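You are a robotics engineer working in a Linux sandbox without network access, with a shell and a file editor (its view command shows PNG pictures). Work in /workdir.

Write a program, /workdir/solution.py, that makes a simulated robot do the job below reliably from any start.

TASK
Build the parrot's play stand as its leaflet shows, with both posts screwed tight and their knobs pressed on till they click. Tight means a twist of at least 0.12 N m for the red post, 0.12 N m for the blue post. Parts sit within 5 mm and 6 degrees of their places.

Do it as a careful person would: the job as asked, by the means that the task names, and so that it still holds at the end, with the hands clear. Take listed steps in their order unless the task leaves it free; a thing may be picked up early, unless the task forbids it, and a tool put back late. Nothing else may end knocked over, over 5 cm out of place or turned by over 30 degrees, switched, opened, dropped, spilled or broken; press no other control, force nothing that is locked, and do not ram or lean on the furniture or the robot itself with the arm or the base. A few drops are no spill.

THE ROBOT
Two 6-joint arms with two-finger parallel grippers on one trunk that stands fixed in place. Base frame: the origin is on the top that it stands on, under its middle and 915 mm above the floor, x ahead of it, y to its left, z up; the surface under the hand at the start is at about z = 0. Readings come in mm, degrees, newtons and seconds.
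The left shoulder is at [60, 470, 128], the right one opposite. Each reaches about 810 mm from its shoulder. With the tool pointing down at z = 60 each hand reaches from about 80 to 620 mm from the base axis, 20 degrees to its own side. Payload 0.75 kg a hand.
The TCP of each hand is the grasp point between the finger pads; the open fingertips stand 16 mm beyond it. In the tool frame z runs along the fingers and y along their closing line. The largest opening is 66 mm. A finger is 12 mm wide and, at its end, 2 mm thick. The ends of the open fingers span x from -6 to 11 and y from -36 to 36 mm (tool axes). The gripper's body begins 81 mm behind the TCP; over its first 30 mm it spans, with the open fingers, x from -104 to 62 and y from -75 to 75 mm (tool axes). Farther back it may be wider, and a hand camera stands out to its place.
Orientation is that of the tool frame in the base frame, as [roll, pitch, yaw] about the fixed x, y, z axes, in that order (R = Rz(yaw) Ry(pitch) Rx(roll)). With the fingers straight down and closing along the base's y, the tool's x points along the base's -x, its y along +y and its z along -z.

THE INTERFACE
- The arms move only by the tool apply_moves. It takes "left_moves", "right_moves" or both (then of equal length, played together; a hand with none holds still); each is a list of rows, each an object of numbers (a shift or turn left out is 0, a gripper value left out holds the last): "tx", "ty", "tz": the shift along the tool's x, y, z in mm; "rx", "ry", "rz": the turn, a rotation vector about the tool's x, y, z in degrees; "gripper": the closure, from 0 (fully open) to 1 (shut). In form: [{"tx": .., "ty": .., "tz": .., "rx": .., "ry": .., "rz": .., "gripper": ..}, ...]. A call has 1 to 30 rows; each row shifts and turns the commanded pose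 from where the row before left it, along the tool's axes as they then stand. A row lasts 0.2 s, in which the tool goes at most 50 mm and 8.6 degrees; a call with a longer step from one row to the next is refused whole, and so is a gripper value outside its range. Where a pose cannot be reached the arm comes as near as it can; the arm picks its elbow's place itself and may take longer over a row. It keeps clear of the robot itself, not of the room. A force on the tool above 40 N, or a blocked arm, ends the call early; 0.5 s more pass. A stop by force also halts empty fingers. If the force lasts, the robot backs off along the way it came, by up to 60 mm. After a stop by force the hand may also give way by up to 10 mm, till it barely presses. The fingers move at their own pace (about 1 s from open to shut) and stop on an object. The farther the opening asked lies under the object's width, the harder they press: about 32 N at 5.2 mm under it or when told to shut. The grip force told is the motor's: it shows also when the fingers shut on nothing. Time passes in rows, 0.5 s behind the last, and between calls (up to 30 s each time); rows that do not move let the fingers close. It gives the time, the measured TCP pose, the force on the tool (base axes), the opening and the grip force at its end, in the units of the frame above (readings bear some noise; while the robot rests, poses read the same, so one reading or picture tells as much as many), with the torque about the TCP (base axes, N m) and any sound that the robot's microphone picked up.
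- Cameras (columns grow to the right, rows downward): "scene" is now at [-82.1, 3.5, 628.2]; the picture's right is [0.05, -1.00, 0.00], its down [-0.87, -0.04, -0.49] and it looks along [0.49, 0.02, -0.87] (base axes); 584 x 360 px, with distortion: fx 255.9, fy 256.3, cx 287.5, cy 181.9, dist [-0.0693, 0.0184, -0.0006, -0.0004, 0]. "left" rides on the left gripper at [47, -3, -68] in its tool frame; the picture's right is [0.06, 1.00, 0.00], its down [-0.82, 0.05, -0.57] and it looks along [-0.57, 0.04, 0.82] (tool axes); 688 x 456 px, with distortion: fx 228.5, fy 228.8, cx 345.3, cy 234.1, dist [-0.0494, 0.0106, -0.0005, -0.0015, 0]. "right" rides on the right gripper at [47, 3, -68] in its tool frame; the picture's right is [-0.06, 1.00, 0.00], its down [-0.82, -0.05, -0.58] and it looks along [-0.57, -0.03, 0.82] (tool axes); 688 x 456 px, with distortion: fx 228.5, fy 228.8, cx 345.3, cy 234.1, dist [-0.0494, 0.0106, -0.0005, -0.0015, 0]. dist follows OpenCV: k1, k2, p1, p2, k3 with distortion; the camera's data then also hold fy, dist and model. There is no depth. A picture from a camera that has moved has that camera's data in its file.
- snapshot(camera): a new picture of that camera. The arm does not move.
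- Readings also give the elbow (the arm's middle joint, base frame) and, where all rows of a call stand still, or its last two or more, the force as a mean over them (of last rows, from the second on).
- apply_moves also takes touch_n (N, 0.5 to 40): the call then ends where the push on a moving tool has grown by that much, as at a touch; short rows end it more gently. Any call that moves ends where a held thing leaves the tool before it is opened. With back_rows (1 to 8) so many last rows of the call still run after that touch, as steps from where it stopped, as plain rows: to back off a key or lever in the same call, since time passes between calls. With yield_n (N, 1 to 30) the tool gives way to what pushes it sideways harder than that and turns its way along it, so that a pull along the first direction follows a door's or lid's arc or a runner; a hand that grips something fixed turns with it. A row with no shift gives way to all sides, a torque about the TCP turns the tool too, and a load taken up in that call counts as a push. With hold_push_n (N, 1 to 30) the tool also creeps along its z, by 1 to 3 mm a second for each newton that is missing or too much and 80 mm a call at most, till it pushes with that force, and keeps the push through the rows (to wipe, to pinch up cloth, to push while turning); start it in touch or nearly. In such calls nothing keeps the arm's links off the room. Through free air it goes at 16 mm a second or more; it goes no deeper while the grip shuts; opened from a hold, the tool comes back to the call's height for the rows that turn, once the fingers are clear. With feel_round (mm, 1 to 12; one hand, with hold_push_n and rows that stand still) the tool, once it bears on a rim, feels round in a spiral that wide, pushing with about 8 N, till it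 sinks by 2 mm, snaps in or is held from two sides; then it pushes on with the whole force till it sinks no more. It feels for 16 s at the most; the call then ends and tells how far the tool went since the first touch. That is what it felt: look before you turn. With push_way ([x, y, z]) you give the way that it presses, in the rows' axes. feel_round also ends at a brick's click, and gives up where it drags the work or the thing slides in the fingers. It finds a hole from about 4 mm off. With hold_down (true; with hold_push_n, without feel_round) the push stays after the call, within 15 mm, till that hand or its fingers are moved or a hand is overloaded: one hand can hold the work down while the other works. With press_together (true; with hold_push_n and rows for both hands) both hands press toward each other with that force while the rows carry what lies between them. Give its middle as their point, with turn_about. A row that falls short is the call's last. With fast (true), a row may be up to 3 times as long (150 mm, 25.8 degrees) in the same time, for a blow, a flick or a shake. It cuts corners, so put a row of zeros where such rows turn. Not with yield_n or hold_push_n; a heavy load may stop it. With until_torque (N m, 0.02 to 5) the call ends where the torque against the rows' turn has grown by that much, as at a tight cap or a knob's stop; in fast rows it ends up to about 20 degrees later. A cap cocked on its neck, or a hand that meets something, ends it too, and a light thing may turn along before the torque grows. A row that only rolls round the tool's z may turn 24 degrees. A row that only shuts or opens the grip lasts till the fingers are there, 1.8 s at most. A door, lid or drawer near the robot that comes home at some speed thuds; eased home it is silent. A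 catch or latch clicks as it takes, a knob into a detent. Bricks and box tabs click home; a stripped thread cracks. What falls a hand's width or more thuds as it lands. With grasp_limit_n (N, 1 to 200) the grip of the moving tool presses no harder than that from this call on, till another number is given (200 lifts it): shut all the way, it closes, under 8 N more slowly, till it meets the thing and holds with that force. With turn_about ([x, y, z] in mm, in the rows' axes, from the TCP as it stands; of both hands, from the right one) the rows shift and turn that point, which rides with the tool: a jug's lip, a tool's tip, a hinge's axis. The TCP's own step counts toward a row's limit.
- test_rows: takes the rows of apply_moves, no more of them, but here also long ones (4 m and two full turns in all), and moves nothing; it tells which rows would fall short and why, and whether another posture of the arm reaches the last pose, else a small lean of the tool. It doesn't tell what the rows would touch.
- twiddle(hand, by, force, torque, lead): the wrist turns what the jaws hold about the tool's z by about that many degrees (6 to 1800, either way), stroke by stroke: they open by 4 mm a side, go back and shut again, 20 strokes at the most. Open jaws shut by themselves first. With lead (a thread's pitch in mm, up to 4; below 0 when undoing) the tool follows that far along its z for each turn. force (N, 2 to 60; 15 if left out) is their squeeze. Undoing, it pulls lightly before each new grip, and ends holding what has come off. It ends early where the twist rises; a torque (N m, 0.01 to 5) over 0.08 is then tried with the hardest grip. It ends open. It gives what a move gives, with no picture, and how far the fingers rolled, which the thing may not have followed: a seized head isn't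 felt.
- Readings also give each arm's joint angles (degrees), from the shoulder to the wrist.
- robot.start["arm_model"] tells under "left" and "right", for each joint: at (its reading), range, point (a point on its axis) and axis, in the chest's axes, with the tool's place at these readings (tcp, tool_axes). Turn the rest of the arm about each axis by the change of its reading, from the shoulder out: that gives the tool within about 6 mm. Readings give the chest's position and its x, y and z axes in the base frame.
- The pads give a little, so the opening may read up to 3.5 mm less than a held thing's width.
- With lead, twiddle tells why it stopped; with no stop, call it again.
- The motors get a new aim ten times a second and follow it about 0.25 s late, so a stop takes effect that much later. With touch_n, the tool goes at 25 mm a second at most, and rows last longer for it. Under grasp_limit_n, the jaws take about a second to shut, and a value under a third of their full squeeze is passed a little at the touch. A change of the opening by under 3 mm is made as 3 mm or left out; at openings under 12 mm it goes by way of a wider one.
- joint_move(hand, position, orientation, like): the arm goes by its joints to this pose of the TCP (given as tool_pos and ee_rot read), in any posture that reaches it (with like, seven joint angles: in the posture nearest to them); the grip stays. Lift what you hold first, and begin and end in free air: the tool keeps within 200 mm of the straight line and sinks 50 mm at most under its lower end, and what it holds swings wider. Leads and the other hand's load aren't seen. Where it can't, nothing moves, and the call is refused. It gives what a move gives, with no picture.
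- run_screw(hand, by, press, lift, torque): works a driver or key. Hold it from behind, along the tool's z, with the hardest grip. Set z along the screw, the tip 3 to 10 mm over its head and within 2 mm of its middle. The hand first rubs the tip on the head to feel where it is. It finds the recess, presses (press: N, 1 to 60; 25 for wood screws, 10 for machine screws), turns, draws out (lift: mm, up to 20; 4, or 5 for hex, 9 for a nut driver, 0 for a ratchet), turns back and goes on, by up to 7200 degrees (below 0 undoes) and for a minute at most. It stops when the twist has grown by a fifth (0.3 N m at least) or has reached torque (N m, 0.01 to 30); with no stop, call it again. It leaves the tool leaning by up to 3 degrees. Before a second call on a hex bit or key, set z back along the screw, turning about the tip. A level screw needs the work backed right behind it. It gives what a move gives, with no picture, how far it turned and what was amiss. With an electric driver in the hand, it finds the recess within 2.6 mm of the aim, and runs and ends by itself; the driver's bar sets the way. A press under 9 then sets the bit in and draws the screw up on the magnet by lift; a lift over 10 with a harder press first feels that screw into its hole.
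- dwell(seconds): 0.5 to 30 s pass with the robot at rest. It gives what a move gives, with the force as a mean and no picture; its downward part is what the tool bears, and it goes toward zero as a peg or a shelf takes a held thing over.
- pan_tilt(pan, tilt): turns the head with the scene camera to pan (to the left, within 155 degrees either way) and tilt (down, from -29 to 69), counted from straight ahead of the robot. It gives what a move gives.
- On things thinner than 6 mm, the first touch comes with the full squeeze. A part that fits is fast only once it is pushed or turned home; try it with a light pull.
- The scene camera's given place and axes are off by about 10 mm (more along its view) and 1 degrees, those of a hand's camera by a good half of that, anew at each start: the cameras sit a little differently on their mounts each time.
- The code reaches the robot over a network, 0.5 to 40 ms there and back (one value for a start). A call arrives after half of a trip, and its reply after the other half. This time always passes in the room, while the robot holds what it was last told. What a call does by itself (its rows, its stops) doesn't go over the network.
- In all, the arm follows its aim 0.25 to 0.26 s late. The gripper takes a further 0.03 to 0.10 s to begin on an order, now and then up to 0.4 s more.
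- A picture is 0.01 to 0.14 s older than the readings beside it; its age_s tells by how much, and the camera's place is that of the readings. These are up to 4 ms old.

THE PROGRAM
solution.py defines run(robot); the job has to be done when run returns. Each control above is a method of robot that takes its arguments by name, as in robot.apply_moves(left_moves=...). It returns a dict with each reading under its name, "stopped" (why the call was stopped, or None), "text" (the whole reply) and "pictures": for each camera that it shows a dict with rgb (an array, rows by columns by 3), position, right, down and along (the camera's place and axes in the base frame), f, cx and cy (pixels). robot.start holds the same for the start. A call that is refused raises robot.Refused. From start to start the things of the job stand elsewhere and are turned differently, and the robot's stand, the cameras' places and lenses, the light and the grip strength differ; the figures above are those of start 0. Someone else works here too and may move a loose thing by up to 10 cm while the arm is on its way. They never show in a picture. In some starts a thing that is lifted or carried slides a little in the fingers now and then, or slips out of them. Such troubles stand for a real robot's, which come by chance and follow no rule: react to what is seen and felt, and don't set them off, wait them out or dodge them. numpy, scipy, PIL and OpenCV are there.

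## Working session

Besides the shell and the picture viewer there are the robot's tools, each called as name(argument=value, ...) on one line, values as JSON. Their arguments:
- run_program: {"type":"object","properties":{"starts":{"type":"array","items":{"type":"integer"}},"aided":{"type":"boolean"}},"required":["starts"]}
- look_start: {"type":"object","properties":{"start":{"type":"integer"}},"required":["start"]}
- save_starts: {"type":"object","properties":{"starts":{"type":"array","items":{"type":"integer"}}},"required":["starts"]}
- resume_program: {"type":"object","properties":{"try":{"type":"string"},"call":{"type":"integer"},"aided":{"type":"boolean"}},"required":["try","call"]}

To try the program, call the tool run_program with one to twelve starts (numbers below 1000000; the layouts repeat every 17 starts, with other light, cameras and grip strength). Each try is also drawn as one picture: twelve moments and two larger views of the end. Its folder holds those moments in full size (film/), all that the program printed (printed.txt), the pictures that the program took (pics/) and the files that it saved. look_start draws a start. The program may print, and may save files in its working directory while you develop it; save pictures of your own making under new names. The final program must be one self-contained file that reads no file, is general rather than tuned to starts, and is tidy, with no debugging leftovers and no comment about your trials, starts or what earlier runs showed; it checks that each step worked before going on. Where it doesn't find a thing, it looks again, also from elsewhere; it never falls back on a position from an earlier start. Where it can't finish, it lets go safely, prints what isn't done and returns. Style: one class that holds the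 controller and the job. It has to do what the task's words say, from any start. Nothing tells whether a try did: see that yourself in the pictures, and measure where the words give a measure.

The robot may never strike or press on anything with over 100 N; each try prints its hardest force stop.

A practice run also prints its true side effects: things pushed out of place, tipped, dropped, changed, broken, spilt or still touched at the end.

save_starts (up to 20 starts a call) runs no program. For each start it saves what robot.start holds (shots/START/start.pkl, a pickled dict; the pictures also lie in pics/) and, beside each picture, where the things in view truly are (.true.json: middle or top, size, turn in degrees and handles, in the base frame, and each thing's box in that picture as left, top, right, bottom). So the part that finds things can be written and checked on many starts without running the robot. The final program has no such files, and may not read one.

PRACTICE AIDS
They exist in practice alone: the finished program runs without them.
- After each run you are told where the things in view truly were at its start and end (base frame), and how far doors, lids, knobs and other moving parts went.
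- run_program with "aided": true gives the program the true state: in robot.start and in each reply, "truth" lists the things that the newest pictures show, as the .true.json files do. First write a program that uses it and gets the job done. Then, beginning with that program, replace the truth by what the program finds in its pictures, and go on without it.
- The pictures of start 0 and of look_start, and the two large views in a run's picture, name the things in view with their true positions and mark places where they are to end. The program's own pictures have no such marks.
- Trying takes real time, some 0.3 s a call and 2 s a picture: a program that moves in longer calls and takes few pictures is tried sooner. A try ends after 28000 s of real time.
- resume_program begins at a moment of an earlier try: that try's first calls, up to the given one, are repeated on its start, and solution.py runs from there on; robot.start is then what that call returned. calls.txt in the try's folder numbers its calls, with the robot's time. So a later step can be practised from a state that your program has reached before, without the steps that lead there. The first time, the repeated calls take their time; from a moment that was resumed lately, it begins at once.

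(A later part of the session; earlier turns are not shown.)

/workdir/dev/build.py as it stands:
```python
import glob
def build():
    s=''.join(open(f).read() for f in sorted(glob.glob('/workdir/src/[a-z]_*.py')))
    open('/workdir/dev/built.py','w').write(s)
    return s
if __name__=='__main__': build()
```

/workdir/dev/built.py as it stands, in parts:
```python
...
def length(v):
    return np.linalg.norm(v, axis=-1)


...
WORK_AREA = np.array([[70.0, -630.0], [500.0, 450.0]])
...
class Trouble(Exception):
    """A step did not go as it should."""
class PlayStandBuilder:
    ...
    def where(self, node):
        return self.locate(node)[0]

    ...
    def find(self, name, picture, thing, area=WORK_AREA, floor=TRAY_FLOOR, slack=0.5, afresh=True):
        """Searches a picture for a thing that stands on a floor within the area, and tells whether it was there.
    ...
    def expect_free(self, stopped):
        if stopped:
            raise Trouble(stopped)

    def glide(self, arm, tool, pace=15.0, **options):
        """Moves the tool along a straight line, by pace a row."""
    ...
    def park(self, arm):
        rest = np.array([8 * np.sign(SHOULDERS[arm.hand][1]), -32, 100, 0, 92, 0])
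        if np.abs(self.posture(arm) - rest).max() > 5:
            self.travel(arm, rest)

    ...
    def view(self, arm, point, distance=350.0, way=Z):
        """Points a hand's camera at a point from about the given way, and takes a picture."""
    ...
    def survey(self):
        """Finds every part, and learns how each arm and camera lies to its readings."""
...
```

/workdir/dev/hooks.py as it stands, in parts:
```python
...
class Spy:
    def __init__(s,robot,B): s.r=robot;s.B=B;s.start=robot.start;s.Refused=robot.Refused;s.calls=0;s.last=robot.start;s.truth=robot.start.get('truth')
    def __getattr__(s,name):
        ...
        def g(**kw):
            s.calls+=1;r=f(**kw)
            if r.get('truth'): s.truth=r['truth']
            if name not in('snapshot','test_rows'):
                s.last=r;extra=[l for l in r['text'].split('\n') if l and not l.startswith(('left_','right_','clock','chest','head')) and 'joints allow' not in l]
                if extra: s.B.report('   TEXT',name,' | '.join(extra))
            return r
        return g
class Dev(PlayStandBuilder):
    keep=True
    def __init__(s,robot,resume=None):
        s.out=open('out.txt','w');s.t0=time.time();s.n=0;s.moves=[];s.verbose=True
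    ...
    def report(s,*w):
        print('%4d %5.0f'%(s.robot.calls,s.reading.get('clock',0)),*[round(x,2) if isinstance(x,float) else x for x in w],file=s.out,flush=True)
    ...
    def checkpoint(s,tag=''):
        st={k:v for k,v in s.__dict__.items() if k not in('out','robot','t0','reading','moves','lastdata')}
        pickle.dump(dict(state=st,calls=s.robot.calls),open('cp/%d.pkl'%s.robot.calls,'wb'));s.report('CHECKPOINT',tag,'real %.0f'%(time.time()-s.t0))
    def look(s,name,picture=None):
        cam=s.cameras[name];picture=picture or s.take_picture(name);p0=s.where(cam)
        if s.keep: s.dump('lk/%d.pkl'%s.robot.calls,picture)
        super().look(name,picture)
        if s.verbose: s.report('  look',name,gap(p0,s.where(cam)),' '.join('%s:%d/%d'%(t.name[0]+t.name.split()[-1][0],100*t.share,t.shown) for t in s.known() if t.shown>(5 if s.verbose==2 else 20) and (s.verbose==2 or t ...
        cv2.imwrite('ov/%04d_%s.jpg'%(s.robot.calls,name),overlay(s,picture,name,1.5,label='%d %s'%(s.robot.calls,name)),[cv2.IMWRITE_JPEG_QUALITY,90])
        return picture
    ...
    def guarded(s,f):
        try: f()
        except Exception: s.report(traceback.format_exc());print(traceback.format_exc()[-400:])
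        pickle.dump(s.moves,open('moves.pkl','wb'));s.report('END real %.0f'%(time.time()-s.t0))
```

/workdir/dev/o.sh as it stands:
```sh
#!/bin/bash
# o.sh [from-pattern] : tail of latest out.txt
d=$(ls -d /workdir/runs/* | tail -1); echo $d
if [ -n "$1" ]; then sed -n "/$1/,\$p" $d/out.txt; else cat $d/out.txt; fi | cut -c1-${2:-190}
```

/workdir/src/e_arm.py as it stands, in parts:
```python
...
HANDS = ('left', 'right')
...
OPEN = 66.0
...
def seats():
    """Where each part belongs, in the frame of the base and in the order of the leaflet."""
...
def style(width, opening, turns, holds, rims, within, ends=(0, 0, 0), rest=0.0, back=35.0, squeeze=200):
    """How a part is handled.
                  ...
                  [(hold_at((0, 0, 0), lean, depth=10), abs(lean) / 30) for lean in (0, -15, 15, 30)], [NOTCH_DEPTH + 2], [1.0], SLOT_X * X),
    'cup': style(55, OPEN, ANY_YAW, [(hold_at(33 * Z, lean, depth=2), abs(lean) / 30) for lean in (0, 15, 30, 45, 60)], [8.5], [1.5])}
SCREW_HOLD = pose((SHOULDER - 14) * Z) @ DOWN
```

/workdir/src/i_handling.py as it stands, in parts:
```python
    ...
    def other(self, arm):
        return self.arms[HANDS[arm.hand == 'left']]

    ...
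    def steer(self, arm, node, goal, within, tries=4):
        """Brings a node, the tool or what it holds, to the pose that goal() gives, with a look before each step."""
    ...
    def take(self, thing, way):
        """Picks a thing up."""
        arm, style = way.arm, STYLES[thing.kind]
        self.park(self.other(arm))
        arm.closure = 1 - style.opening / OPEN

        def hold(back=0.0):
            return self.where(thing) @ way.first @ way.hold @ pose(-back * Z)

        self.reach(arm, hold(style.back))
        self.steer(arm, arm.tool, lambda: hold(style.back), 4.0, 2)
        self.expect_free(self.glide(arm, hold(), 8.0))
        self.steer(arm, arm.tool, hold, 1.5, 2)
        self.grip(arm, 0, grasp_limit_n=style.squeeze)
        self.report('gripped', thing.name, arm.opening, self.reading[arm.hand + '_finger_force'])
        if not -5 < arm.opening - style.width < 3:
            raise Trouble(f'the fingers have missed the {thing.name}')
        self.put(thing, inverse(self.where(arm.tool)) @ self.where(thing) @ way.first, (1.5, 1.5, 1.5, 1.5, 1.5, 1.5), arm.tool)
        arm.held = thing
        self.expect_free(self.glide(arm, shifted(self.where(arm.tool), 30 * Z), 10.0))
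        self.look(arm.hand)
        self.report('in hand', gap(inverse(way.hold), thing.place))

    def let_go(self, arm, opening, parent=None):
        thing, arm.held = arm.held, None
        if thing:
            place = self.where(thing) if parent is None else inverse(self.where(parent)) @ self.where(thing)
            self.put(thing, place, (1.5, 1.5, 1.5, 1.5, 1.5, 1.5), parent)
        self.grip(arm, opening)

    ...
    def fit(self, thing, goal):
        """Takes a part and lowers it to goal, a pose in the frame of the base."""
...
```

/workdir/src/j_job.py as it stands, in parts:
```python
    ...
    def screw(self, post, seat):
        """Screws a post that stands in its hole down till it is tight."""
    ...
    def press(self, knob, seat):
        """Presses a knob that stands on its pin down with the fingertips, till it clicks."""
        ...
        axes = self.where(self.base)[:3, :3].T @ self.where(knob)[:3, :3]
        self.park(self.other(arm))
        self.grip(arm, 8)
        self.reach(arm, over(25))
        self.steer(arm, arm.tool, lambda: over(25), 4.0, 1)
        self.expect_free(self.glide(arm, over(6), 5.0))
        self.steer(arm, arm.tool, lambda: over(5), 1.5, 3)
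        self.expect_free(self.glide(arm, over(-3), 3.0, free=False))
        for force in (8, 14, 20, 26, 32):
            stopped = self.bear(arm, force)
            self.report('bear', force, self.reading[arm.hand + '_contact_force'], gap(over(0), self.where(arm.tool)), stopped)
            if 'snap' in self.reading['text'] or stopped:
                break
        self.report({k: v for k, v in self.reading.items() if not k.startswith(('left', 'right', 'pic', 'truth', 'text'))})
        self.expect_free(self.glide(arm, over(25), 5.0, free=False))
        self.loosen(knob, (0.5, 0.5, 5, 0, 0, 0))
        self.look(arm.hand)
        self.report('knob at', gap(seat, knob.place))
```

```bash
cd /workdir && dev/o.sh "" 150 | grep -v "look\|want\|miss"
```

```text
/workdir/runs/035_start1
 869   833 way side 2 1.08 right [ 0.    2.41 72.65]
 876   848 gripped side 2 7.3 28.5
 878   849 in hand [-0.32 -0.45 -2.54  0.36  0.04 -0.17]
 881   858 CHECKPOINT hover real 29
 884   863   aim [ 0.13 -3.97  0.13 -3.8  -0.02 -0.16] 12.69 3.98
 887   864   aim [-0.56 -1.34 -0.55 -1.7   0.    0.06] 4.09 1.79
 891   866   aim [-0.99 -0.45 -0.99 -0.48 -0.1   0.23] 1.63 1.1
 900   872   aim [-0.7  -0.08 -0.71  0.56  0.35 -0.01] 3.43 0.9
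 903   873   aim [ 0.61  0.06  0.61  0.2   0.4  -0.39] 4.12 0.64
 906   874   aim [ 0.52  0.32  0.52  0.2   0.66 -0.45] 5.2 0.61
 909   875   aim [-1.24  0.69 -1.23  0.53  0.71 -0.08] 4.8 1.42
 917   880   aim [ 0.28 -0.34  0.27  0.1   0.47 -0.46] 4.52 0.44
 925   885 rim 16.0 [-0.06 -0.37 -4.8  -0.15 -0.25 -0.05]
 928   886 down [ 0.36 -0.03  0.49 -0.61  0.06 -0.12]
 932   889 left at [ 0.23 -0.27  2.19 -0.24  0.85 -0.27]
 932   889 CHECKPOINT side 2 real 84
 932   889 [('play stand base', [264.0, -89.0, 18.0], 0), ('ladder side', [235.0, -134.0, 77.0], 0), ('ladder side', [234.0, -44.0, 77.0], 0)]
 932   889 way rung 1 0.09 right [ 2.5  0.  10. ]
 938   901 gripped rung 1 13.6 29.1
 940   902 in hand [ 0.59 -0.   -1.57 -0.03  0.04  0.11]
 942   908 CHECKPOINT hover real 103
 943   908   aim [ 1.28  1.72  1.    1.74  0.76 -0.08] 12.06 2.14
 945   909   aim [0.28 0.24 0.4  0.25 0.32 0.11] 3.34 0.47
 952   914 rim 14.0 [-0.33 -0.78 -4.09 -1.21  0.04 -0.25]
 954   915 down [ 0.33 -0.17  0.32 -0.24 -0.06  0.01]
 957   918 left at [ 0.   -0.52  0.35 -0.66 -0.06 -0.02]
 957   918 CHECKPOINT rung 1 real 119
 957   918 [('play stand base', [264.0, -89.0, 18.0], 0), ('ladder rung', [182.0, -90.0, 52.0], 90), ('ladder rung', [264.0, -387.0, 12.0], 90), ('lad
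 957   918 way rung 2 0.04 right [ 2.5  0.  10. ]
 965   929 gripped rung 2 13.6 29.4
 967   931 in hand [ 0.68 -0.01 -0.5   0.11  0.16 -0.14]
 969   936 CHECKPOINT hover real 138
 970   936   aim [ 1.3   2.35  1.08  2.36  0.15 -0.  ] 13.88 2.69
 972   938   aim [ 0.77 -0.42  0.74 -0.42  0.23 -0.06] 4.86 0.88
 981   944 rim 14.0 [ 0.45 -1.97 -6.26 -1.19  0.18 -0.08]
 983   945 down [0.2  0.77 0.17 0.42 0.17 0.31]
 986   948 left at [-0.46  0.7   0.21 -0.24  0.15  0.19]
 986   948 CHECKPOINT rung 2 real 157
 986   948 [('play stand base', [264.0, -89.0, 18.0], 0), ('ladder rung', [182.0, -89.0, 53.0], 90), ('ladder rung', [264.0, -387.0, 12.0], 90), ('lad
 986   948 way rung 3 0.08 right [ 2.5  0.  10. ]
 994   960 gripped rung 3 13.6 28.8
 996   961 in hand [-0.21  0.01 -1.6   0.03  0.32 -0.11]
 998   968 CHECKPOINT hover real 179
 999   968   aim [ 0.51 -0.42  0.56 -0.42 -0.03 -0.04] 15.04 0.7
1001   970   aim [-0.02 -1.01 -0.34 -1.01 -0.04  0.11] 5.35 1.07
1009   975 rim 14.0 [-0.2  -0.29 -4.95 -0.85  0.34  0.19]
1011   976 down [ 0.29  0.28  0.54 -0.33 -0.23  0.14]
1014   979 left at [ 0.13 -1.55  0.2  -0.85 -0.24 -0.1 ]
1014   979 CHECKPOINT rung 3 real 194
1014   979 [('play stand base', [264.0, -89.0, 18.0], 0), ('ladder rung', [182.0, -90.0, 53.0], 90), ('ladder rung', [264.0, -387.0, 12.0], 90), ('lad
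1014   979 way rung 4 0.08 right [ 2.5  0.  10. ]
1020   989 gripped rung 4 13.6 29.2
1022   991 in hand [ 0.16  0.03 -1.53  0.09 -0.26 -0.22]
1024   997 CHECKPOINT hover real 213
1025   997   aim [ 0.64  1.78  0.97  1.79 -0.02  0.28] 15.38 2.03
1027   999   aim [ 0.04 -0.28 -0.2  -0.29  0.07  0.18] 4.37 0.35
1034  1004 rim 14.0 [-0.27 -1.06 -4.07 -0.83  0.49 -0.15]
1036  1005 down [ 0.14  1.21 -0.23 -0.33 -0.27  0.03]
1039  1008 left at [ 0.14  1.56 -0.45 -0.94 -0.28 -0.31]
1039  1008 CHECKPOINT rung 4 real 227
1039  1008 [('play stand base', [264.0, -89.0, 18.0], 0), ('ladder rung', [182.0, -89.0, 53.0], 90), ('ladder rung', [287.0, -89.0, 136.0], 90), ('lad
1039  1008 way cup 1 0.02 left [ 2.5  0.  35. ]
1049  1021 gripped cup 1 50.8 28.6
1051  1022 in hand [-1.62 -0.05 -0.48 -0.12  0.52  0.2 ]
1053  1026 CHECKPOINT hover real 248
1054  1026   aim [-0.93  3.25 -0.93  3.25 -1.34 -0.36] 12.89 3.38
1056  1028   aim [-0.73  3.64 -0.73  3.64 -0.05 -0.07] 4.17 3.71
1062  1032   aim [ 0.82 -4.21  0.82 -4.21 -1.33 -0.19] 4.48 4.29
1068  1036   aim [ 0.88 -0.02  0.88 -0.02 -0.37 -0.25] 3.74 0.88
1075  1040 rim 8.5 [ 0.75  0.08 -1.35 -0.19 -0.2  -0.38]
1078  1043   aim [-1.55  0.47 -1.55  0.47 -0.26  0.32] 5.35 1.62
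1081  1044   aim [-0.06 -0.55 -0.06 -0.55 -0.26 -0.01] 3.29 0.55
1087  1048 rim 8.5 [-0.07 -0.5  -4.42  0.53  0.39  0.07]
1089  1050 down [-0.18  1.14 -0.74  0.29  0.4  -0.01]
1092  1052 left at [-0.49  2.06 -0.65  0.56  0.75 -0.01]
1092  1052 CHECKPOINT cup 1 real 284
1092  1052 [('play stand base', [264.0, -89.0, 18.0], 0), ('treat cup', [209.0, 13.0, 43.0], 0), ('treat cup', [179.0, 234.0, 22.0], 0)]
1092  1052 way cup 2 3.25 right [ 0.35  0.   36.18]
1101  1069 gripped cup 2 52.7 28.7
1103  1070 in hand [ 1.18 -1.15  1.12  0.78 -0.57 -0.88]
1106  1080 CHECKPOINT hover real 313
1107  1080   aim [-0.39 -4.15 -0.39 -4.15 -0.76  0.01] 10.49 4.16
1109  1082   aim [ 0.19 -2.23  0.19 -2.23 -0.2  -0.13] 4.07 2.24
1114  1084   aim [-0.54  0.43 -0.54  0.43  0.2   1.01] 2.16 0.69
1120  1088 rim 8.5 [-1.02 -0.2  -3.83 -0.66  1.74 -1.53]
1122  1090 down [ 0.28  0.2  -0.18 -0.43 -0.15  0.36]
1125  1092 left at [-0.    0.83 -0.87  0.96  0.56  0.36]
1125  1092 CHECKPOINT cup 2 real 333
1125  1092 [('play stand base', [264.0, -89.0, 18.0], 0), ('treat cup', [209.0, 13.0, 43.0], 0), ('treat cup', [210.0, -189.0, 43.0], 0)]
1125  1092 END real 333
```

View /workdir/runs/035_start1/film.png

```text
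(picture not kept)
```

```bash
cd /workdir && cp -r src src_035
```

```text
(no output)
```

```bash
cd /workdir && python3 - <<'E'
s=open('src/i_handling.py').read()
s=s.replace("""        self.steer(arm, arm.tool, lambda: hold(style.back), 4.0, 2)
        self.expect_free(self.glide(arm, hold(), 8.0))""","""        self.steer(arm, arm.tool, lambda: hold(style.back), 4.0, 2)
        if thing.share < 0.45:
            raise Trouble(f'the {thing.name} is not where it was')
        self.expect_free(self.glide(arm, hold(), 8.0))""")
open('src/i_handling.py','w').write(s)
s=open('src/e_arm.py').read()
s=s.replace("[8.5], [1.5])}","[8.5], [2.5])}")
open('src/e_arm.py','w').write(s)
s=open('src/j_job.py').read()
s=s.replace("for force in (8, 14, 20, 26, 32):","for force in (10, 17, 24, 30, 36):")
s=s.replace("        self.report({k: v for k, v in self.reading.items() if not k.startswith(('left', 'right', 'pic', 'truth', 'text'))})\n","")
s+='''
    # ------------------------------------------------------------ the job

    def refind(self, thing):
        last = self.where(thing)[:2, 3]
        arm = self.arms[HANDS[int(last[1] < 0)]]
        self.park(self.other(arm))
        picture = self.view(arm, np.r_[last, 0], 370)
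        thing.place = None
        self.look(arm.hand, picture)
        if not self.find(arm.hand, picture, thing, np.clip(last + np.array([[-170], [170]]), *WORK_AREA), slack=4):
            raise Trouble(f'the {thing.name} is lost')

    def recover(self, thing):
        self.watching = False
        for arm in self.arms.values():
            if arm.held:
                self.let_go(arm, OPEN)
        self.refind(thing)

    def build(self):
        self.survey()
        self.checkpoint('survey')
        for name, seat in seats().items():
            thing = self.things[name]
            for attempt in range(2):
                try:
                    if attempt:
                        self.recover(thing)
                    self.fit(thing, seat)
                    if thing.kind == 'post':
                        self.screw(thing, seat)
                    if thing.kind == 'knob':
                        self.press(thing, seat)
                    self.checkpoint('DONE ' + name)
                    break
                except Trouble as trouble:
                    self.report('TROUBLE', trouble)
                    self.checkpoint('trouble')
            else:
                for arm in self.arms.values():
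                    if arm.held:
                        self.let_go(arm, OPEN)
        for arm in self.arms.values():
            self.park(arm)
        self.look('scene')
'''
open('src/j_job.py','w').write(s)
s=open('dev/hooks.py').read()
s=s.replace("""            if r.get('truth'): s.truth=r['truth']
""","""            if r.get('truth'):
                s.truth=r['truth']
                held=[a.held.kind for a in s.B.arms.values() if a.held] if hasattr(s.B,'arms') else []
                for t in s.truth:
                    c=np.array(t['centre']);old=s.seen.setdefault(t['name'],[])
                    if not any(length(c-o)<4.5 for o in old):
                        if s.calls>16 and not any(h in t['name'] for h in held): s.B.report('   TRUTH',t['name'],c,t['yaw'],t['tilt'])
                        old.append(c)
""").replace("s.calls=0;","s.calls=0;s.seen={};")
s=s.replace("""        if s.keep: s.dump""","""        if s.keep: s.dump""")
open('dev/hooks.py','w').write(s)
E
cat > solution.py <<'E'
import sys; sys.path.insert(0,'/workdir/dev')
from hooks import *
def run(robot):
    B=Dev(robot)
    B.guarded(B.build)
E
du -sh runs/035_start1 runs/035_start1/*; df -h /workdir | tail -1; python3 dev/build.py
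```

```text
170M	runs/035_start1
/dev/vda        252G  2.7G   79G   4% /
```

run_program(starts=[2,0,4,12], aided=true)

```text
start 2: the program ran to its end; ended at 135 s after 104 calls; force stops 0; side effects: gym red post is still touched; picture: runs/036_start2/film.png
truly, at the start (base frame, mm): play stand base middle [267.0, -90.0, 18.0], turned -90.0 degrees; ladder side middle [358.0, -378.0, 72.0], turned 4.0 degrees; ladder side middle [418.0, -373.0, 72.0], turned 4.0 degrees; ladder rung middle [254.0, -332.0, 12.0], turned -86.0 degrees; ladder rung middle [259.0, -391.0, 12.0], turned -86.0 degrees; ladder rung middle [264.0, -451.0, 12.0], turned -86.0 degrees; ladder rung middle [268.0, -511.0, 12.0], turned -86.0 degrees; treat cup middle [168.0, 288.0, 22.0], turned -86.0 degrees; treat cup middle [174.0, 199.0, 22.0], turned -86.0 degrees; yellow chew ring middle [408.0, -494.0, 13.0], turned -86.0 degrees; green chew ring middle [259.0, 169.0, 13.0], turned -86.0 degrees; perch middle [268.0, 107.0, 14.0], turned 4.0 degrees; red post middle [341.0, 299.0, 111.0], turned -86.0 degrees; red knob middle [253.0, 304.0, 18.0], turned -86.0 degrees; blue post middle [346.0, 224.0, 111.0], turned -86.0 degrees; blue knob middle [256.0, 242.0, 18.0], turned -86.0 degrees
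truly, at the end (base frame, mm): play stand base middle [263.0, -90.0, 18.0], turned -89.0 degrees; ladder side middle [358.0, -378.0, 72.0], turned 4.0 degrees; ladder side middle [418.0, -373.0, 72.0], turned 4.0 degrees; ladder rung middle [254.0, -332.0, 12.0], turned -86.0 degrees; ladder rung middle [259.0, -391.0, 12.0], turned -86.0 degrees; ladder rung middle [264.0, -451.0, 12.0], turned -86.0 degrees; ladder rung middle [268.0, -511.0, 12.0], turned -86.0 degrees; treat cup middle [169.0, 288.0, 22.0], turned -86.0 degrees; treat cup middle [174.0, 199.0, 22.0], turned -86.0 degrees; yellow chew ring middle [408.0, -494.0, 13.0], turned -86.0 degrees; green chew ring middle [259.0, 169.0, 13.0], turned -86.0 degrees; perch middle [268.0, 107.0, 14.0], turned 4.0 degrees; red post middle [333.0, 20.0, 115.0], turned -56.0 degrees; red knob middle [253.0, 304.0, 18.0], turned -86.0 degrees; blue post middle [346.0, 224.0, 111.0], turned -86.0 degrees; blue knob middle [257.0, 242.0, 18.0], turned -86.0 degrees
^^^^^^^^^^^^^^^^^^^^^^^^^^^^^^^^^^^^^^^^^^^^^^^^^^^^^^^^^^^
  File "/workdir/dev/hooks.py", line 9, in g
    s.calls+=1;r=f(**kw)
                 ~^^^^^^
    return self._answer()
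           ~~~~~~~~~~~~^^
Refused: the rows must be a list of 1 to 30 entries

start 0: the program ran to its end; ended at 155 s after 139 calls; force stops 0; side effects: gym red post is still touched; picture: runs/036_start0/film.png
truly, at the start (base frame, mm): play stand base middle [263.0, -74.0, 18.0], turned -173.0 degrees; ladder side middle [358.0, -336.0, 72.0], turned 15.0 degrees; ladder side middle [416.0, -321.0, 72.0], turned 15.0 degrees; ladder rung middle [247.0, -310.0, 12.0], turned -75.0 degrees; ladder rung middle [263.0, -368.0, 12.0], turned -75.0 degrees; ladder rung middle [278.0, -426.0, 12.0], turned -75.0 degrees; ladder rung middle [294.0, -484.0, 12.0], turned -75.0 degrees; treat cup middle [191.0, 311.0, 22.0], turned -91.0 degrees; treat cup middle [190.0, 221.0, 22.0], turned -91.0 degrees; yellow chew ring middle [427.0, -442.0, 13.0], turned -75.0 degrees; green chew ring middle [273.0, 185.0, 13.0], turned -91.0 degrees; perch middle [277.0, 123.0, 14.0], turned -1.0 degrees; red post middle [364.0, 309.0, 111.0], turned -91.0 degrees; red knob middle [276.0, 320.0, 18.0], turned -91.0 degrees; blue post middle [363.0, 234.0, 111.0], turned -91.0 degrees; blue knob middle [276.0, 258.0, 18.0], turned -91.0 degrees
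truly, at the end (base frame, mm): play stand base middle [262.0, -76.0, 18.0], turned -174.0 degrees; ladder side middle [358.0, -336.0, 72.0], turned 15.0 degrees; ladder side middle [416.0, -321.0, 72.0], turned 15.0 degrees; ladder rung middle [247.0, -310.0, 12.0], turned -75.0 degrees; ladder rung middle [263.0, -368.0, 12.0], turned -75.0 degrees; ladder rung middle [278.0, -426.0, 12.0], turned -75.0 degrees; ladder rung middle [294.0, -484.0, 12.0], turned -75.0 degrees; treat cup middle [191.0, 311.0, 22.0], turned -91.0 degrees; treat cup middle [190.0, 221.0, 22.0], turned -91.0 degrees; yellow chew ring middle [427.0, -442.0, 13.0], turned -75.0 degrees; green chew ring middle [273.0, 185.0, 13.0], turned -91.0 degrees; perch middle [277.0, 123.0, 14.0], turned -1.0 degrees; red post middle [377.0, -136.0, 116.0], turned 174.0 degrees; red knob middle [276.0, 320.0, 18.0], turned -91.0 degrees; blue post middle [363.0, 234.0, 111.0], turned -91.0 degrees; blue knob middle [276.0, 258.0, 18.0], turned -91.0 degrees
^^^^^^^^^^^^^^^^^^^^^^^^^^^^^^^^^^^^^^^^^^^^^^^^^^^^^^^^^^^
  File "/workdir/dev/hooks.py", line 9, in g
    s.calls+=1;r=f(**kw)
                 ~^^^^^^
    return self._answer()
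           ~~~~~~~~~~~~^^
Refused: the rows must be a list of 1 to 30 entries

start 4: the program ran to its end; ended at 1417 s after 1655 calls; force stops 1, the hardest at 42 N; side effects: none; picture: runs/036_start4/film.png
truly, at the start (base frame, mm): play stand base middle [238.0, -112.0, 18.0], turned -3.0 degrees; ladder side middle [349.0, -360.0, 72.0], turned 6.0 degrees; ladder side middle [408.0, -354.0, 72.0], turned 6.0 degrees; ladder rung middle [244.0, -316.0, 12.0], turned -84.0 degrees; ladder rung middle [250.0, -375.0, 12.0], turned -84.0 degrees; ladder rung middle [256.0, -435.0, 12.0], turned -84.0 degrees; ladder rung middle [261.0, -495.0, 12.0], turned -84.0 degrees; treat cup middle [183.0, 290.0, 22.0], turned -89.0 degrees; treat cup middle [185.0, 200.0, 22.0], turned -89.0 degrees; yellow chew ring middle [400.0, -475.0, 13.0], turned -84.0 degrees; green chew ring middle [269.0, 167.0, 13.0], turned -89.0 degrees; perch middle [275.0, 105.0, 14.0], turned 1.0 degrees; red post middle [356.0, 294.0, 111.0], turned -89.0 degrees; red knob middle [268.0, 302.0, 18.0], turned -89.0 degrees; blue post middle [358.0, 219.0, 111.0], turned -89.0 degrees; blue knob middle [269.0, 240.0, 18.0], turned -89.0 degrees
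truly, at the end (base frame, mm): play stand base middle [239.0, -97.0, 18.0], turned -4.0 degrees; ladder side middle [190.0, -130.0, 84.0], turned -4.0 degrees; ladder side middle [285.0, -105.0, 98.0], turned -5.0 degrees; ladder rung middle [212.0, -227.0, 24.0], turned -161.0 degrees; ladder rung middle [233.0, -152.0, 45.0], turned 178.0 degrees; ladder rung middle [239.0, -67.0, 118.0], turned -100.0 degrees; ladder rung middle [239.0, -118.0, 113.0], turned -96.0 degrees; treat cup middle [337.0, -159.0, 48.0], turned 161.0 degrees; treat cup middle [131.0, -149.0, 53.0], turned -164.0 degrees; yellow chew ring middle [136.0, -18.0, 34.0], turned 18.0 degrees; green chew ring middle [350.0, -33.0, 34.0], turned 120.0 degrees; perch middle [275.0, 94.0, 14.0], turned 2.0 degrees; red post middle [136.0, -17.0, 115.0], turned -112.0 degrees; red knob middle [136.0, -17.0, 218.0], turned -123.0 degrees; blue post middle [468.0, -96.0, 11.0], turned 52.0 degrees; blue knob middle [279.0, -189.0, 40.0], turned -134.0 degrees

start 12: the program ran to its end; ended at 148 s after 128 calls; force stops 0; side effects: gym red post is still touched; picture: runs/036_start12/film.png
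truly, at the start (base frame, mm): play stand base middle [225.0, -79.0, 18.0], turned 7.0 degrees; ladder side middle [334.0, -352.0, 72.0], turned 9.0 degrees; ladder side middle [393.0, -343.0, 72.0], turned 9.0 degrees; ladder rung middle [227.0, -315.0, 12.0], turned -81.0 degrees; ladder rung middle [236.0, -374.0, 12.0], turned -81.0 degrees; ladder rung middle [246.0, -434.0, 12.0], turned -81.0 degrees; ladder rung middle [256.0, -493.0, 12.0], turned -81.0 degrees; treat cup middle [151.0, 290.0, 22.0], turned -91.0 degrees; treat cup middle [149.0, 200.0, 22.0], turned -91.0 degrees; yellow chew ring middle [393.0, -464.0, 13.0], turned -81.0 degrees; green chew ring middle [232.0, 164.0, 13.0], turned -91.0 degrees; perch middle [236.0, 102.0, 14.0], turned -1.0 degrees; red post middle [324.0, 287.0, 111.0], turned -91.0 degrees; red knob middle [236.0, 299.0, 18.0], turned -91.0 degrees; blue post middle [323.0, 212.0, 111.0], turned -91.0 degrees; blue knob middle [235.0, 237.0, 18.0], turned -91.0 degrees
truly, at the end (base frame, mm): play stand base middle [225.0, -76.0, 18.0], turned 6.0 degrees; ladder side middle [334.0, -352.0, 72.0], turned 9.0 degrees; ladder side middle [393.0, -343.0, 72.0], turned 9.0 degrees; ladder rung middle [227.0, -315.0, 12.0], turned -81.0 degrees; ladder rung middle [236.0, -374.0, 12.0], turned -81.0 degrees; ladder rung middle [246.0, -434.0, 12.0], turned -81.0 degrees; ladder rung middle [256.0, -493.0, 12.0], turned -81.0 degrees; treat cup middle [151.0, 290.0, 22.0], turned -91.0 degrees; treat cup middle [149.0, 200.0, 22.0], turned -91.0 degrees; yellow chew ring middle [393.0, -464.0, 13.0], turned -81.0 degrees; green chew ring middle [232.0, 164.0, 13.0], turned -91.0 degrees; perch middle [236.0, 102.0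, 14.0], turned -1.0 degrees; red post middle [110.0, -16.0, 116.0], turned 109.0 degrees; red knob middle [236.0, 299.0, 18.0], turned -91.0 degrees; blue post middle [323.0, 212.0, 111.0], turned -91.0 degrees; blue knob middle [235.0, 237.0, 18.0], turned -91.0 degrees
^^^^^^^^^^^^^^^^^^^^^^^^^^^^^^^^^^^^^^^^^^^^^^^^^^^^^^^^^^^
  File "/workdir/dev/hooks.py", line 9, in g
    s.calls+=1;r=f(**kw)
                 ~^^^^^^
    return self._answer()
           ~~~~~~~~~~~~^^
Refused: the rows must be a list of 1 to 30 entries
```

```bash
cd /workdir; for d in runs/036_*; do echo $d; grep -E "TROUBLE|DONE|END|TRUTH|TEXT|Error" $d/out.txt | grep -v "torque grew" | cut -c1-130; done
```

```text
runs/036_start0
 118   122    TRUTH red post [ 378. -135.  119.] 52.0 0
 139   155 END real 208
runs/036_start12
 105   115    TRUTH red post [109. -19. 119.] -12.0 0
 128   148 END real 212
runs/036_start2
  71    88    TRUTH red post [338.  18. 121.] 63.0 0
  91   117    TRUTH red post [335.  18. 117.] -119.0 0
 104   135 END real 181
runs/036_start4
  87    97    TRUTH red post [136. -32. 119.] -46.0 0
 105   120    TRUTH play stand base [ 235. -106.   18.] -4.0 0
 105   120    TRUTH red post [133. -27. 116.] 73.0 0
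 112   132    TRUTH red post [136. -20. 115.] -97.0 0
 123   150 CHECKPOINT DONE red post real 214
 504   379 TROUBLE the blue post does not go in
 505   379    TRUTH blue post [467. -96.  12.] 52.0 91
 509   392 TROUBLE the blue post is lost
 598   472 CHECKPOINT DONE yellow ring real 696
 669   538 CHECKPOINT DONE green ring real 786
 681   555 TROUBLE the left arm cannot reach
 693   569    TRUTH perch [275.  93.  14.] 1.0 0
 695   571 TROUBLE the left arm cannot reach
 887   702    TEXT apply_moves heard: snap
 889   706 CHECKPOINT DONE red knob real 1007
 895   718 TROUBLE the blue knob is not where it was
 996   793    TRUTH blue knob [ 283. -154.   41.] -147.0 100
 996   793    TEXT apply_moves heard: thud
 997   794    TRUTH blue knob [ 275. -166.   40.] -138.0 91
1020   827 CHECKPOINT DONE blue knob real 1160
1087   877 CHECKPOINT DONE side 1 real 1243
1100   896    TRUTH blue knob [ 274. -171.   40.] -140.0 93
1112   917    TRUTH blue knob [ 274. -176.   40.] -142.0 92
1122   923    TRUTH blue knob [ 273. -181.   40.] -142.0 92
1142   938    TRUTH blue knob [ 273. -186.   40.] -138.0 97
1276  1029    TRUTH blue knob [ 273. -191.   40.] -138.0 91
1291  1040 TROUBLE the right arm cannot reach
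1295  1052 TROUBLE the side 2 is lost
1307  1062    TRUTH ladder side [ 277. -111.   99.] -6.0 23
1312  1070    TRUTH play stand base [239. -97.  18.] -4.0 0
1312  1070    TRUTH ladder side [ 192. -126.   85.] -4.0 7
1312  1070    TRUTH ladder side [ 289. -107.   97.] -4.0 22
1312  1070    TRUTH green chew ring [351. -33.  34.] 120.0 0
1312  1070    TRUTH red knob [136. -17. 218.] -123.0 0
1312  1070    TRUTH blue knob [ 280. -186.   40.] -134.0 89
1314  1075    TEXT apply_moves stops so far: 1, the hardest at 42 N | stopped in row 6 (right hand): the force on the tool passed 
1314  1077 TROUBLE stopped in row 6 (right hand): the force on the tool passed its limit at 42 N (the readings are from after the 
1315  1077    TRUTH ladder side [ 283. -107.   97.] -4.0 21
1315  1077    TRUTH ladder rung [ 212. -227.   25.] -161.0 68
1315  1077    TEXT apply_moves stops so far: 1, the hardest at 42 N
1316  1079    TEXT joint_move stops so far: 1, the hardest at 42 N
1317  1080    TEXT apply_moves stops so far: 1, the hardest at 42 N
1318  1083 TROUBLE the rung 1 is lost
1319  1083    TEXT apply_moves stops so far: 1, the hardest at 42 N
1321  1086    TEXT apply_moves stops so far: 1, the hardest at 42 N
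1323  1088    TEXT apply_moves stops so far: 1, the hardest at 42 N
1324  1090    TEXT apply_moves stops so far: 1, the hardest at 42 N
1326  1091    TEXT apply_moves stops so far: 1, the hardest at 42 N
1329  1094    TEXT apply_moves stops so far: 1, the hardest at 42 N
1331  1096    TEXT apply_moves stops so far: 1, the hardest at 42 N
1332  1097    TEXT apply_moves stops so far: 1, the hardest at 42 N
1333  1098    TEXT apply_moves stops so far: 1, the hardest at 42 N
1334  1098    TEXT apply_moves stops so far: 1, the hardest at 42 N
1335  1099    TEXT apply_moves stops so far: 1, the hardest at 42 N
1336  1100    TEXT apply_moves stops so far: 1, the hardest at 42 N
1337  1101    TEXT apply_moves stops so far: 1, the hardest at 42 N
1339  1101    TEXT apply_moves stops so far: 1, the hardest at 42 N
1341  1105    TRUTH ladder rung [ 214. -140.   72.] -86.0 37
1341  1105    TEXT apply_moves stops so far: 1, the hardest at 42 N
1342  1106    TEXT apply_moves stops so far: 1, the hardest at 42 N
1343  1107 CHECKPOINT DONE rung 2 real 1663
1344  1107    TEXT apply_moves stops so far: 1, the hardest at 42 N
1346  1111    TEXT apply_moves stops so far: 1, the hardest at 42 N
1348  1113    TEXT apply_moves stops so far: 1, the hardest at 42 N
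1350  1114    TEXT apply_moves stops so far: 1, the hardest at 42 N
1352  1115    TEXT apply_moves stops so far: 1, the hardest at 42 N
1354  1116    TEXT apply_moves stops so far: 1, the hardest at 42 N
1355  1118    TEXT apply_moves stops so far: 1, the hardest at 42 N
1357  1119    TEXT apply_moves stops so far: 1, the hardest at 42 N
1360  1124    TEXT apply_moves stops so far: 1, the hardest at 42 N
1362  1126    TEXT apply_moves stops so far: 1, the hardest at 42 N
1363  1127    TEXT apply_moves stops so far: 1, the hardest at 42 N
1364  1128    TEXT apply_moves stops so far: 1, the hardest at 42 N
1365  1129    TEXT apply_moves stops so far: 1, the hardest at 42 N
1366  1130    TEXT apply_moves stops so far: 1, the hardest at 42 N
1367  1130    TEXT apply_moves stops so far: 1, the hardest at 42 N
1368  1131    TEXT apply_moves stops so far: 1, the hardest at 42 N
1369  1132    TEXT apply_moves stops so far: 1, the hardest at 42 N
1370  1132    TEXT apply_moves stops so far: 1, the hardest at 42 N
1371  1133    TEXT apply_moves stops so far: 1, the hardest at 42 N
1372  1134    TEXT apply_moves stops so far: 1, the hardest at 42 N
1373  1134    TEXT apply_moves stops so far: 1, the hardest at 42 N
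1374  1135    TEXT apply_moves stops so far: 1, the hardest at 42 N
1376  1136    TEXT apply_moves stops so far: 1, the hardest at 42 N
1378  1138    TRUTH ladder rung [ 238. -118.  113.] -99.0 83
1378  1138    TEXT apply_moves stops so far: 1, the hardest at 42 N
1379  1139    TEXT apply_moves stops so far: 1, the hardest at 42 N
1380  1140 CHECKPOINT DONE rung 3 real 1716
1381  1140    TEXT apply_moves stops so far: 1, the hardest at 42 N
1383  1144    TEXT apply_moves stops so far: 1, the hardest at 42 N
1384  1150    TEXT apply_moves stops so far: 1, the hardest at 42 N
1386  1151    TEXT apply_moves stops so far: 1, the hardest at 42 N
1388  1152    TEXT apply_moves stops so far: 1, the hardest at 42 N
1390  1154    TEXT apply_moves stops so far: 1, the hardest at 42 N
1392  1155    TEXT apply_moves stops so far: 1, the hardest at 42 N
1394  1156    TEXT apply_moves stops so far: 1, the hardest at 42 N
1395  1158    TEXT apply_moves stops so far: 1, the hardest at 42 N
1397  1159    TEXT apply_moves stops so far: 1, the hardest at 42 N
1398  1165    TEXT apply_moves stops so far: 1, the hardest at 42 N
1400  1166    TEXT apply_moves stops so far: 1, the hardest at 42 N
1402  1168    TEXT apply_moves stops so far: 1, the hardest at 42 N
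1403  1170    TRUTH ladder rung [ 452. -191.    8.] 90.0 90
1403  1170    TEXT apply_moves stops so far: 1, the hardest at 42 N
1404  1170    TEXT apply_moves stops so far: 1, the hardest at 42 N
1406  1172    TEXT apply_moves stops so far: 1, the hardest at 42 N
1408  1173    TEXT apply_moves stops so far: 1, the hardest at 42 N
1410  1175    TEXT apply_moves stops so far: 1, the hardest at 42 N
1412  1176    TEXT apply_moves stops so far: 1, the hardest at 42 N
1414  1177    TEXT apply_moves stops so far: 1, the hardest at 42 N
1415  1178    TEXT apply_moves stops so far: 1, the hardest at 42 N
1417  1180    TEXT apply_moves stops so far: 1, the hardest at 42 N
1418  1186    TEXT apply_moves stops so far: 1, the hardest at 42 N
1421  1188    TRUTH ladder side [ 193. -135.   89.] -4.0 12
1421  1188    TEXT apply_moves stops so far: 1, the hardest at 42 N
1423  1190    TEXT apply_moves stops so far: 1, the hardest at 42 N
1424  1191    TEXT apply_moves stops so far: 1, the hardest at 42 N
1425  1192    TEXT apply_moves stops so far: 1, the hardest at 42 N
1426  1193    TEXT apply_moves stops so far: 1, the hardest at 42 N
1427  1193    TEXT apply_moves stops so far: 1, the hardest at 42 N
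1428  1194    TEXT apply_moves stops so far: 1, the hardest at 42 N
1429  1195    TEXT apply_moves stops so far: 1, the hardest at 42 N
1430  1195    TEXT apply_moves stops so far: 1, the hardest at 42 N
1431  1196    TEXT apply_moves stops so far: 1, the hardest at 42 N
1432  1197    TEXT apply_moves stops so far: 1, the hardest at 42 N
1434  1198    TEXT apply_moves stops so far: 1, the hardest at 42 N
1436  1199    TEXT apply_moves stops so far: 1, the hardest at 42 N
1437  1200    TEXT apply_moves stops so far: 1, the hardest at 42 N
1438  1201    TEXT apply_moves stops so far: 1, the hardest at 42 N
1439  1202    TEXT apply_moves stops so far: 1, the hardest at 42 N
1440  1202    TEXT apply_moves stops so far: 1, the hardest at 42 N
1441  1203    TEXT apply_moves stops so far: 1, the hardest at 42 N
1442  1204    TEXT apply_moves stops so far: 1, the hardest at 42 N
1443  1204    TEXT apply_moves stops so far: 1, the hardest at 42 N
1444  1205    TEXT apply_moves stops so far: 1, the hardest at 42 N
1445  1206    TEXT apply_moves stops so far: 1, the hardest at 42 N
1446  1207    TEXT apply_moves stops so far: 1, the hardest at 42 N
1447  1207    TEXT apply_moves stops so far: 1, the hardest at 42 N
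1449  1208    TEXT apply_moves stops so far: 1, the hardest at 42 N
1450  1209    TEXT apply_moves stops so far: 1, the hardest at 42 N
1451  1210    TEXT apply_moves stops so far: 1, the hardest at 42 N
1452  1211    TEXT apply_moves stops so far: 1, the hardest at 42 N
1453  1211    TEXT apply_moves stops so far: 1, the hardest at 42 N
1454  1212    TEXT apply_moves stops so far: 1, the hardest at 42 N
1455  1213    TEXT apply_moves stops so far: 1, the hardest at 42 N
1456  1214    TEXT apply_moves stops so far: 1, the hardest at 42 N
1457  1214    TEXT apply_moves stops so far: 1, the hardest at 42 N
1459  1215    TEXT apply_moves stops so far: 1, the hardest at 42 N
1460  1216    TEXT apply_moves stops so far: 1, the hardest at 42 N
1461  1217    TEXT apply_moves stops so far: 1, the hardest at 42 N
1462  1218    TEXT apply_moves stops so far: 1, the hardest at 42 N
1463  1218    TEXT apply_moves stops so far: 1, the hardest at 42 N
1464  1219    TEXT apply_moves stops so far: 1, the hardest at 42 N
1465  1220    TEXT apply_moves stops so far: 1, the hardest at 42 N
1466  1220    TEXT apply_moves stops so far: 1, the hardest at 42 N
1467  1221    TEXT apply_moves stops so far: 1, the hardest at 42 N
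1469  1222    TEXT apply_moves stops so far: 1, the hardest at 42 N
1470  1223    TEXT apply_moves stops so far: 1, the hardest at 42 N
1471  1224    TEXT apply_moves stops so far: 1, the hardest at 42 N
1472  1224    TEXT apply_moves stops so far: 1, the hardest at 42 N
1473  1225    TEXT apply_moves stops so far: 1, the hardest at 42 N
1474  1226    TEXT apply_moves stops so far: 1, the hardest at 42 N
1476  1226    TEXT apply_moves stops so far: 1, the hardest at 42 N
1478  1228    TRUTH ladder rung [239. -71. 118.] -99.0 93
1478  1228    TEXT apply_moves stops so far: 1, the hardest at 42 N
1479  1230    TEXT apply_moves stops so far: 1, the hardest at 42 N
1480  1231 CHECKPOINT DONE rung 4 real 1857
1481  1231    TEXT apply_moves stops so far: 1, the hardest at 42 N
1482  1237    TEXT apply_moves stops so far: 1, the hardest at 42 N
1483  1238    TEXT apply_moves stops so far: 1, the hardest at 42 N
1485  1243    TEXT apply_moves stops so far: 1, the hardest at 42 N
1487  1245    TEXT apply_moves stops so far: 1, the hardest at 42 N
1489  1246    TEXT apply_moves stops so far: 1, the hardest at 42 N
1491  1247    TEXT apply_moves stops so far: 1, the hardest at 42 N
1492  1249    TEXT apply_moves stops so far: 1, the hardest at 42 N
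1494  1250    TEXT apply_moves stops so far: 1, the hardest at 42 N
1495  1258    TEXT apply_moves stops so far: 1, the hardest at 42 N
1498  1260    TEXT apply_moves stops so far: 1, the hardest at 42 N
1500  1262    TEXT apply_moves stops so far: 1, the hardest at 42 N
1502  1264    TEXT apply_moves stops so far: 1, the hardest at 42 N
1504  1266    TEXT apply_moves stops so far: 1, the hardest at 42 N
1506  1268    TEXT apply_moves stops so far: 1, the hardest at 42 N
1507  1269    TEXT apply_moves stops so far: 1, the hardest at 42 N
1508  1270    TEXT apply_moves stops so far: 1, the hardest at 42 N
1509  1270    TEXT apply_moves stops so far: 1, the hardest at 42 N
1510  1271    TEXT apply_moves stops so far: 1, the hardest at 42 N
1511  1272    TEXT apply_moves stops so far: 1, the hardest at 42 N
1512  1272    TEXT apply_moves stops so far: 1, the hardest at 42 N
1513  1273    TEXT apply_moves stops so far: 1, the hardest at 42 N
1514  1274    TEXT apply_moves stops so far: 1, the hardest at 42 N
1515  1274    TEXT apply_moves stops so far: 1, the hardest at 42 N
1517  1275    TEXT apply_moves stops so far: 1, the hardest at 42 N
1518  1276    TEXT apply_moves stops so far: 1, the hardest at 42 N
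1519  1277    TEXT apply_moves stops so far: 1, the hardest at 42 N
1520  1278    TEXT apply_moves stops so far: 1, the hardest at 42 N
1521  1278    TEXT apply_moves stops so far: 1, the hardest at 42 N
1522  1279    TEXT apply_moves stops so far: 1, the hardest at 42 N
1523  1280    TEXT apply_moves stops so far: 1, the hardest at 42 N
1525  1281    TEXT apply_moves stops so far: 1, the hardest at 42 N
1526  1282    TEXT apply_moves stops so far: 1, the hardest at 42 N
1528  1284    TEXT apply_moves stops so far: 1, the hardest at 42 N
1530  1285    TEXT apply_moves stops so far: 1, the hardest at 42 N
1531  1286    TEXT apply_moves stops so far: 1, the hardest at 42 N
1532  1286    TEXT apply_moves stops so far: 1, the hardest at 42 N
1533  1287    TEXT apply_moves stops so far: 1, the hardest at 42 N
1534  1288    TEXT apply_moves stops so far: 1, the hardest at 42 N
1535  1288    TEXT apply_moves stops so far: 1, the hardest at 42 N
1536  1289    TEXT apply_moves stops so far: 1, the hardest at 42 N
1537  1290    TEXT apply_moves stops so far: 1, the hardest at 42 N
1538  1291    TEXT apply_moves stops so far: 1, the hardest at 42 N
1539  1291    TEXT apply_moves stops so far: 1, the hardest at 42 N
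1540  1292    TEXT apply_moves stops so far: 1, the hardest at 42 N
1541  1293    TEXT apply_moves stops so far: 1, the hardest at 42 N
1542  1294    TEXT apply_moves stops so far: 1, the hardest at 42 N
1543  1294    TEXT apply_moves stops so far: 1, the hardest at 42 N
1544  1295    TEXT apply_moves stops so far: 1, the hardest at 42 N
1546  1296    TEXT apply_moves stops so far: 1, the hardest at 42 N
1547  1297    TEXT apply_moves stops so far: 1, the hardest at 42 N
1549  1298    TEXT apply_moves stops so far: 1, the hardest at 42 N
1550  1299    TEXT apply_moves stops so far: 1, the hardest at 42 N
1551  1300    TEXT apply_moves stops so far: 1, the hardest at 42 N
1552  1300    TEXT apply_moves stops so far: 1, the hardest at 42 N
1554  1301    TEXT apply_moves stops so far: 1, the hardest at 42 N
1555  1303    TEXT apply_moves stops so far: 1, the hardest at 42 N
1557  1304    TEXT apply_moves stops so far: 1, the hardest at 42 N
1558  1305    TEXT apply_moves stops so far: 1, the hardest at 42 N
1559  1306    TEXT apply_moves stops so far: 1, the hardest at 42 N
1560  1306    TEXT apply_moves stops so far: 1, the hardest at 42 N
1561  1307    TEXT apply_moves stops so far: 1, the hardest at 42 N
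1563  1308    TRUTH ladder rung [238. -67. 116.] -98.0 96
1563  1308    TEXT apply_moves stops so far: 1, the hardest at 42 N
1565  1310    TEXT apply_moves stops so far: 1, the hardest at 42 N
1566  1311    TEXT apply_moves stops so far: 1, the hardest at 42 N
1567  1312    TEXT apply_moves stops so far: 1, the hardest at 42 N
1568  1312    TEXT apply_moves stops so far: 1, the hardest at 42 N
1569  1313    TEXT apply_moves stops so far: 1, the hardest at 42 N
1570  1314    TEXT apply_moves stops so far: 1, the hardest at 42 N
1571  1314    TEXT apply_moves stops so far: 1, the hardest at 42 N
1573  1315    TEXT apply_moves stops so far: 1, the hardest at 42 N
1574  1317    TEXT apply_moves stops so far: 1, the hardest at 42 N
1576  1319    TEXT apply_moves stops so far: 1, the hardest at 42 N
1577  1319    TEXT apply_moves stops so far: 1, the hardest at 42 N
1578  1320    TEXT apply_moves stops so far: 1, the hardest at 42 N
1579  1321    TEXT apply_moves stops so far: 1, the hardest at 42 N
1581  1322    TEXT apply_moves stops so far: 1, the hardest at 42 N
1583  1323    TEXT apply_moves stops so far: 1, the hardest at 42 N
1584  1324    TEXT apply_moves stops so far: 1, the hardest at 42 N
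1585  1325    TEXT apply_moves stops so far: 1, the hardest at 42 N
1586  1326    TEXT apply_moves stops so far: 1, the hardest at 42 N
1587  1326    TEXT apply_moves stops so far: 1, the hardest at 42 N
1588  1327    TEXT apply_moves stops so far: 1, the hardest at 42 N
1589  1328    TEXT apply_moves stops so far: 1, the hardest at 42 N
1590  1328 TROUBLE the left arm cannot reach
1591  1328    TEXT apply_moves stops so far: 1, the hardest at 42 N
1592  1330    TEXT apply_moves stops so far: 1, the hardest at 42 N
1593  1336    TEXT apply_moves stops so far: 1, the hardest at 42 N
1594  1337    TEXT apply_moves stops so far: 1, the hardest at 42 N
1595  1340 TROUBLE the cup 1 is lost
1596  1340    TEXT apply_moves stops so far: 1, the hardest at 42 N
1598  1344    TEXT apply_moves stops so far: 1, the hardest at 42 N
1600  1350    TEXT apply_moves stops so far: 1, the hardest at 42 N
1602  1352    TEXT apply_moves stops so far: 1, the hardest at 42 N
1604  1354    TEXT apply_moves stops so far: 1, the hardest at 42 N
1606  1355    TEXT apply_moves stops so far: 1, the hardest at 42 N
1607  1356    TEXT apply_moves stops so far: 1, the hardest at 42 N
1609  1358    TEXT apply_moves stops so far: 1, the hardest at 42 N
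1611  1363    TEXT apply_moves stops so far: 1, the hardest at 42 N
1613  1364    TEXT apply_moves stops so far: 1, the hardest at 42 N
1614  1367    TEXT apply_moves stops so far: 1, the hardest at 42 N
1615  1368    TEXT apply_moves stops so far: 1, the hardest at 42 N
1617  1369    TEXT apply_moves stops so far: 1, the hardest at 42 N
1618  1374    TEXT apply_moves stops so far: 1, the hardest at 42 N
1619  1380    TEXT apply_moves stops so far: 1, the hardest at 42 N
1621  1382    TEXT apply_moves stops so far: 1, the hardest at 42 N
1623  1384    TEXT apply_moves stops so far: 1, the hardest at 42 N
1625  1385    TEXT apply_moves stops so far: 1, the hardest at 42 N
1626  1387    TEXT apply_moves stops so far: 1, the hardest at 42 N
1628  1388    TEXT apply_moves stops so far: 1, the hardest at 42 N
1629  1395    TEXT apply_moves stops so far: 1, the hardest at 42 N
1632  1397    TEXT apply_moves stops so far: 1, the hardest at 42 N
1634  1398    TEXT apply_moves stops so far: 1, the hardest at 42 N
1635  1400    TEXT apply_moves stops so far: 1, the hardest at 42 N
1636  1400    TEXT apply_moves stops so far: 1, the hardest at 42 N
1637  1401    TEXT apply_moves stops so far: 1, the hardest at 42 N
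1638  1402    TEXT apply_moves stops so far: 1, the hardest at 42 N
1639  1403    TEXT apply_moves stops so far: 1, the hardest at 42 N
1640  1404    TEXT apply_moves stops so far: 1, the hardest at 42 N
1641  1404    TEXT apply_moves stops so far: 1, the hardest at 42 N
1642  1405    TEXT apply_moves stops so far: 1, the hardest at 42 N
1643  1406    TEXT apply_moves stops so far: 1, the hardest at 42 N
1644  1406    TEXT apply_moves stops so far: 1, the hardest at 42 N
1645  1407    TEXT apply_moves stops so far: 1, the hardest at 42 N
1646  1408    TEXT apply_moves stops so far: 1, the hardest at 42 N
1647  1408    TEXT apply_moves stops so far: 1, the hardest at 42 N
1649  1409    TEXT apply_moves stops so far: 1, the hardest at 42 N
1651  1411    TEXT apply_moves stops so far: 1, the hardest at 42 N
1652  1412    TEXT apply_moves stops so far: 1, the hardest at 42 N
1653  1413 CHECKPOINT DONE cup 2 real 2117
1654  1413    TEXT apply_moves stops so far: 1, the hardest at 42 N
1655  1417 END real 2120
```

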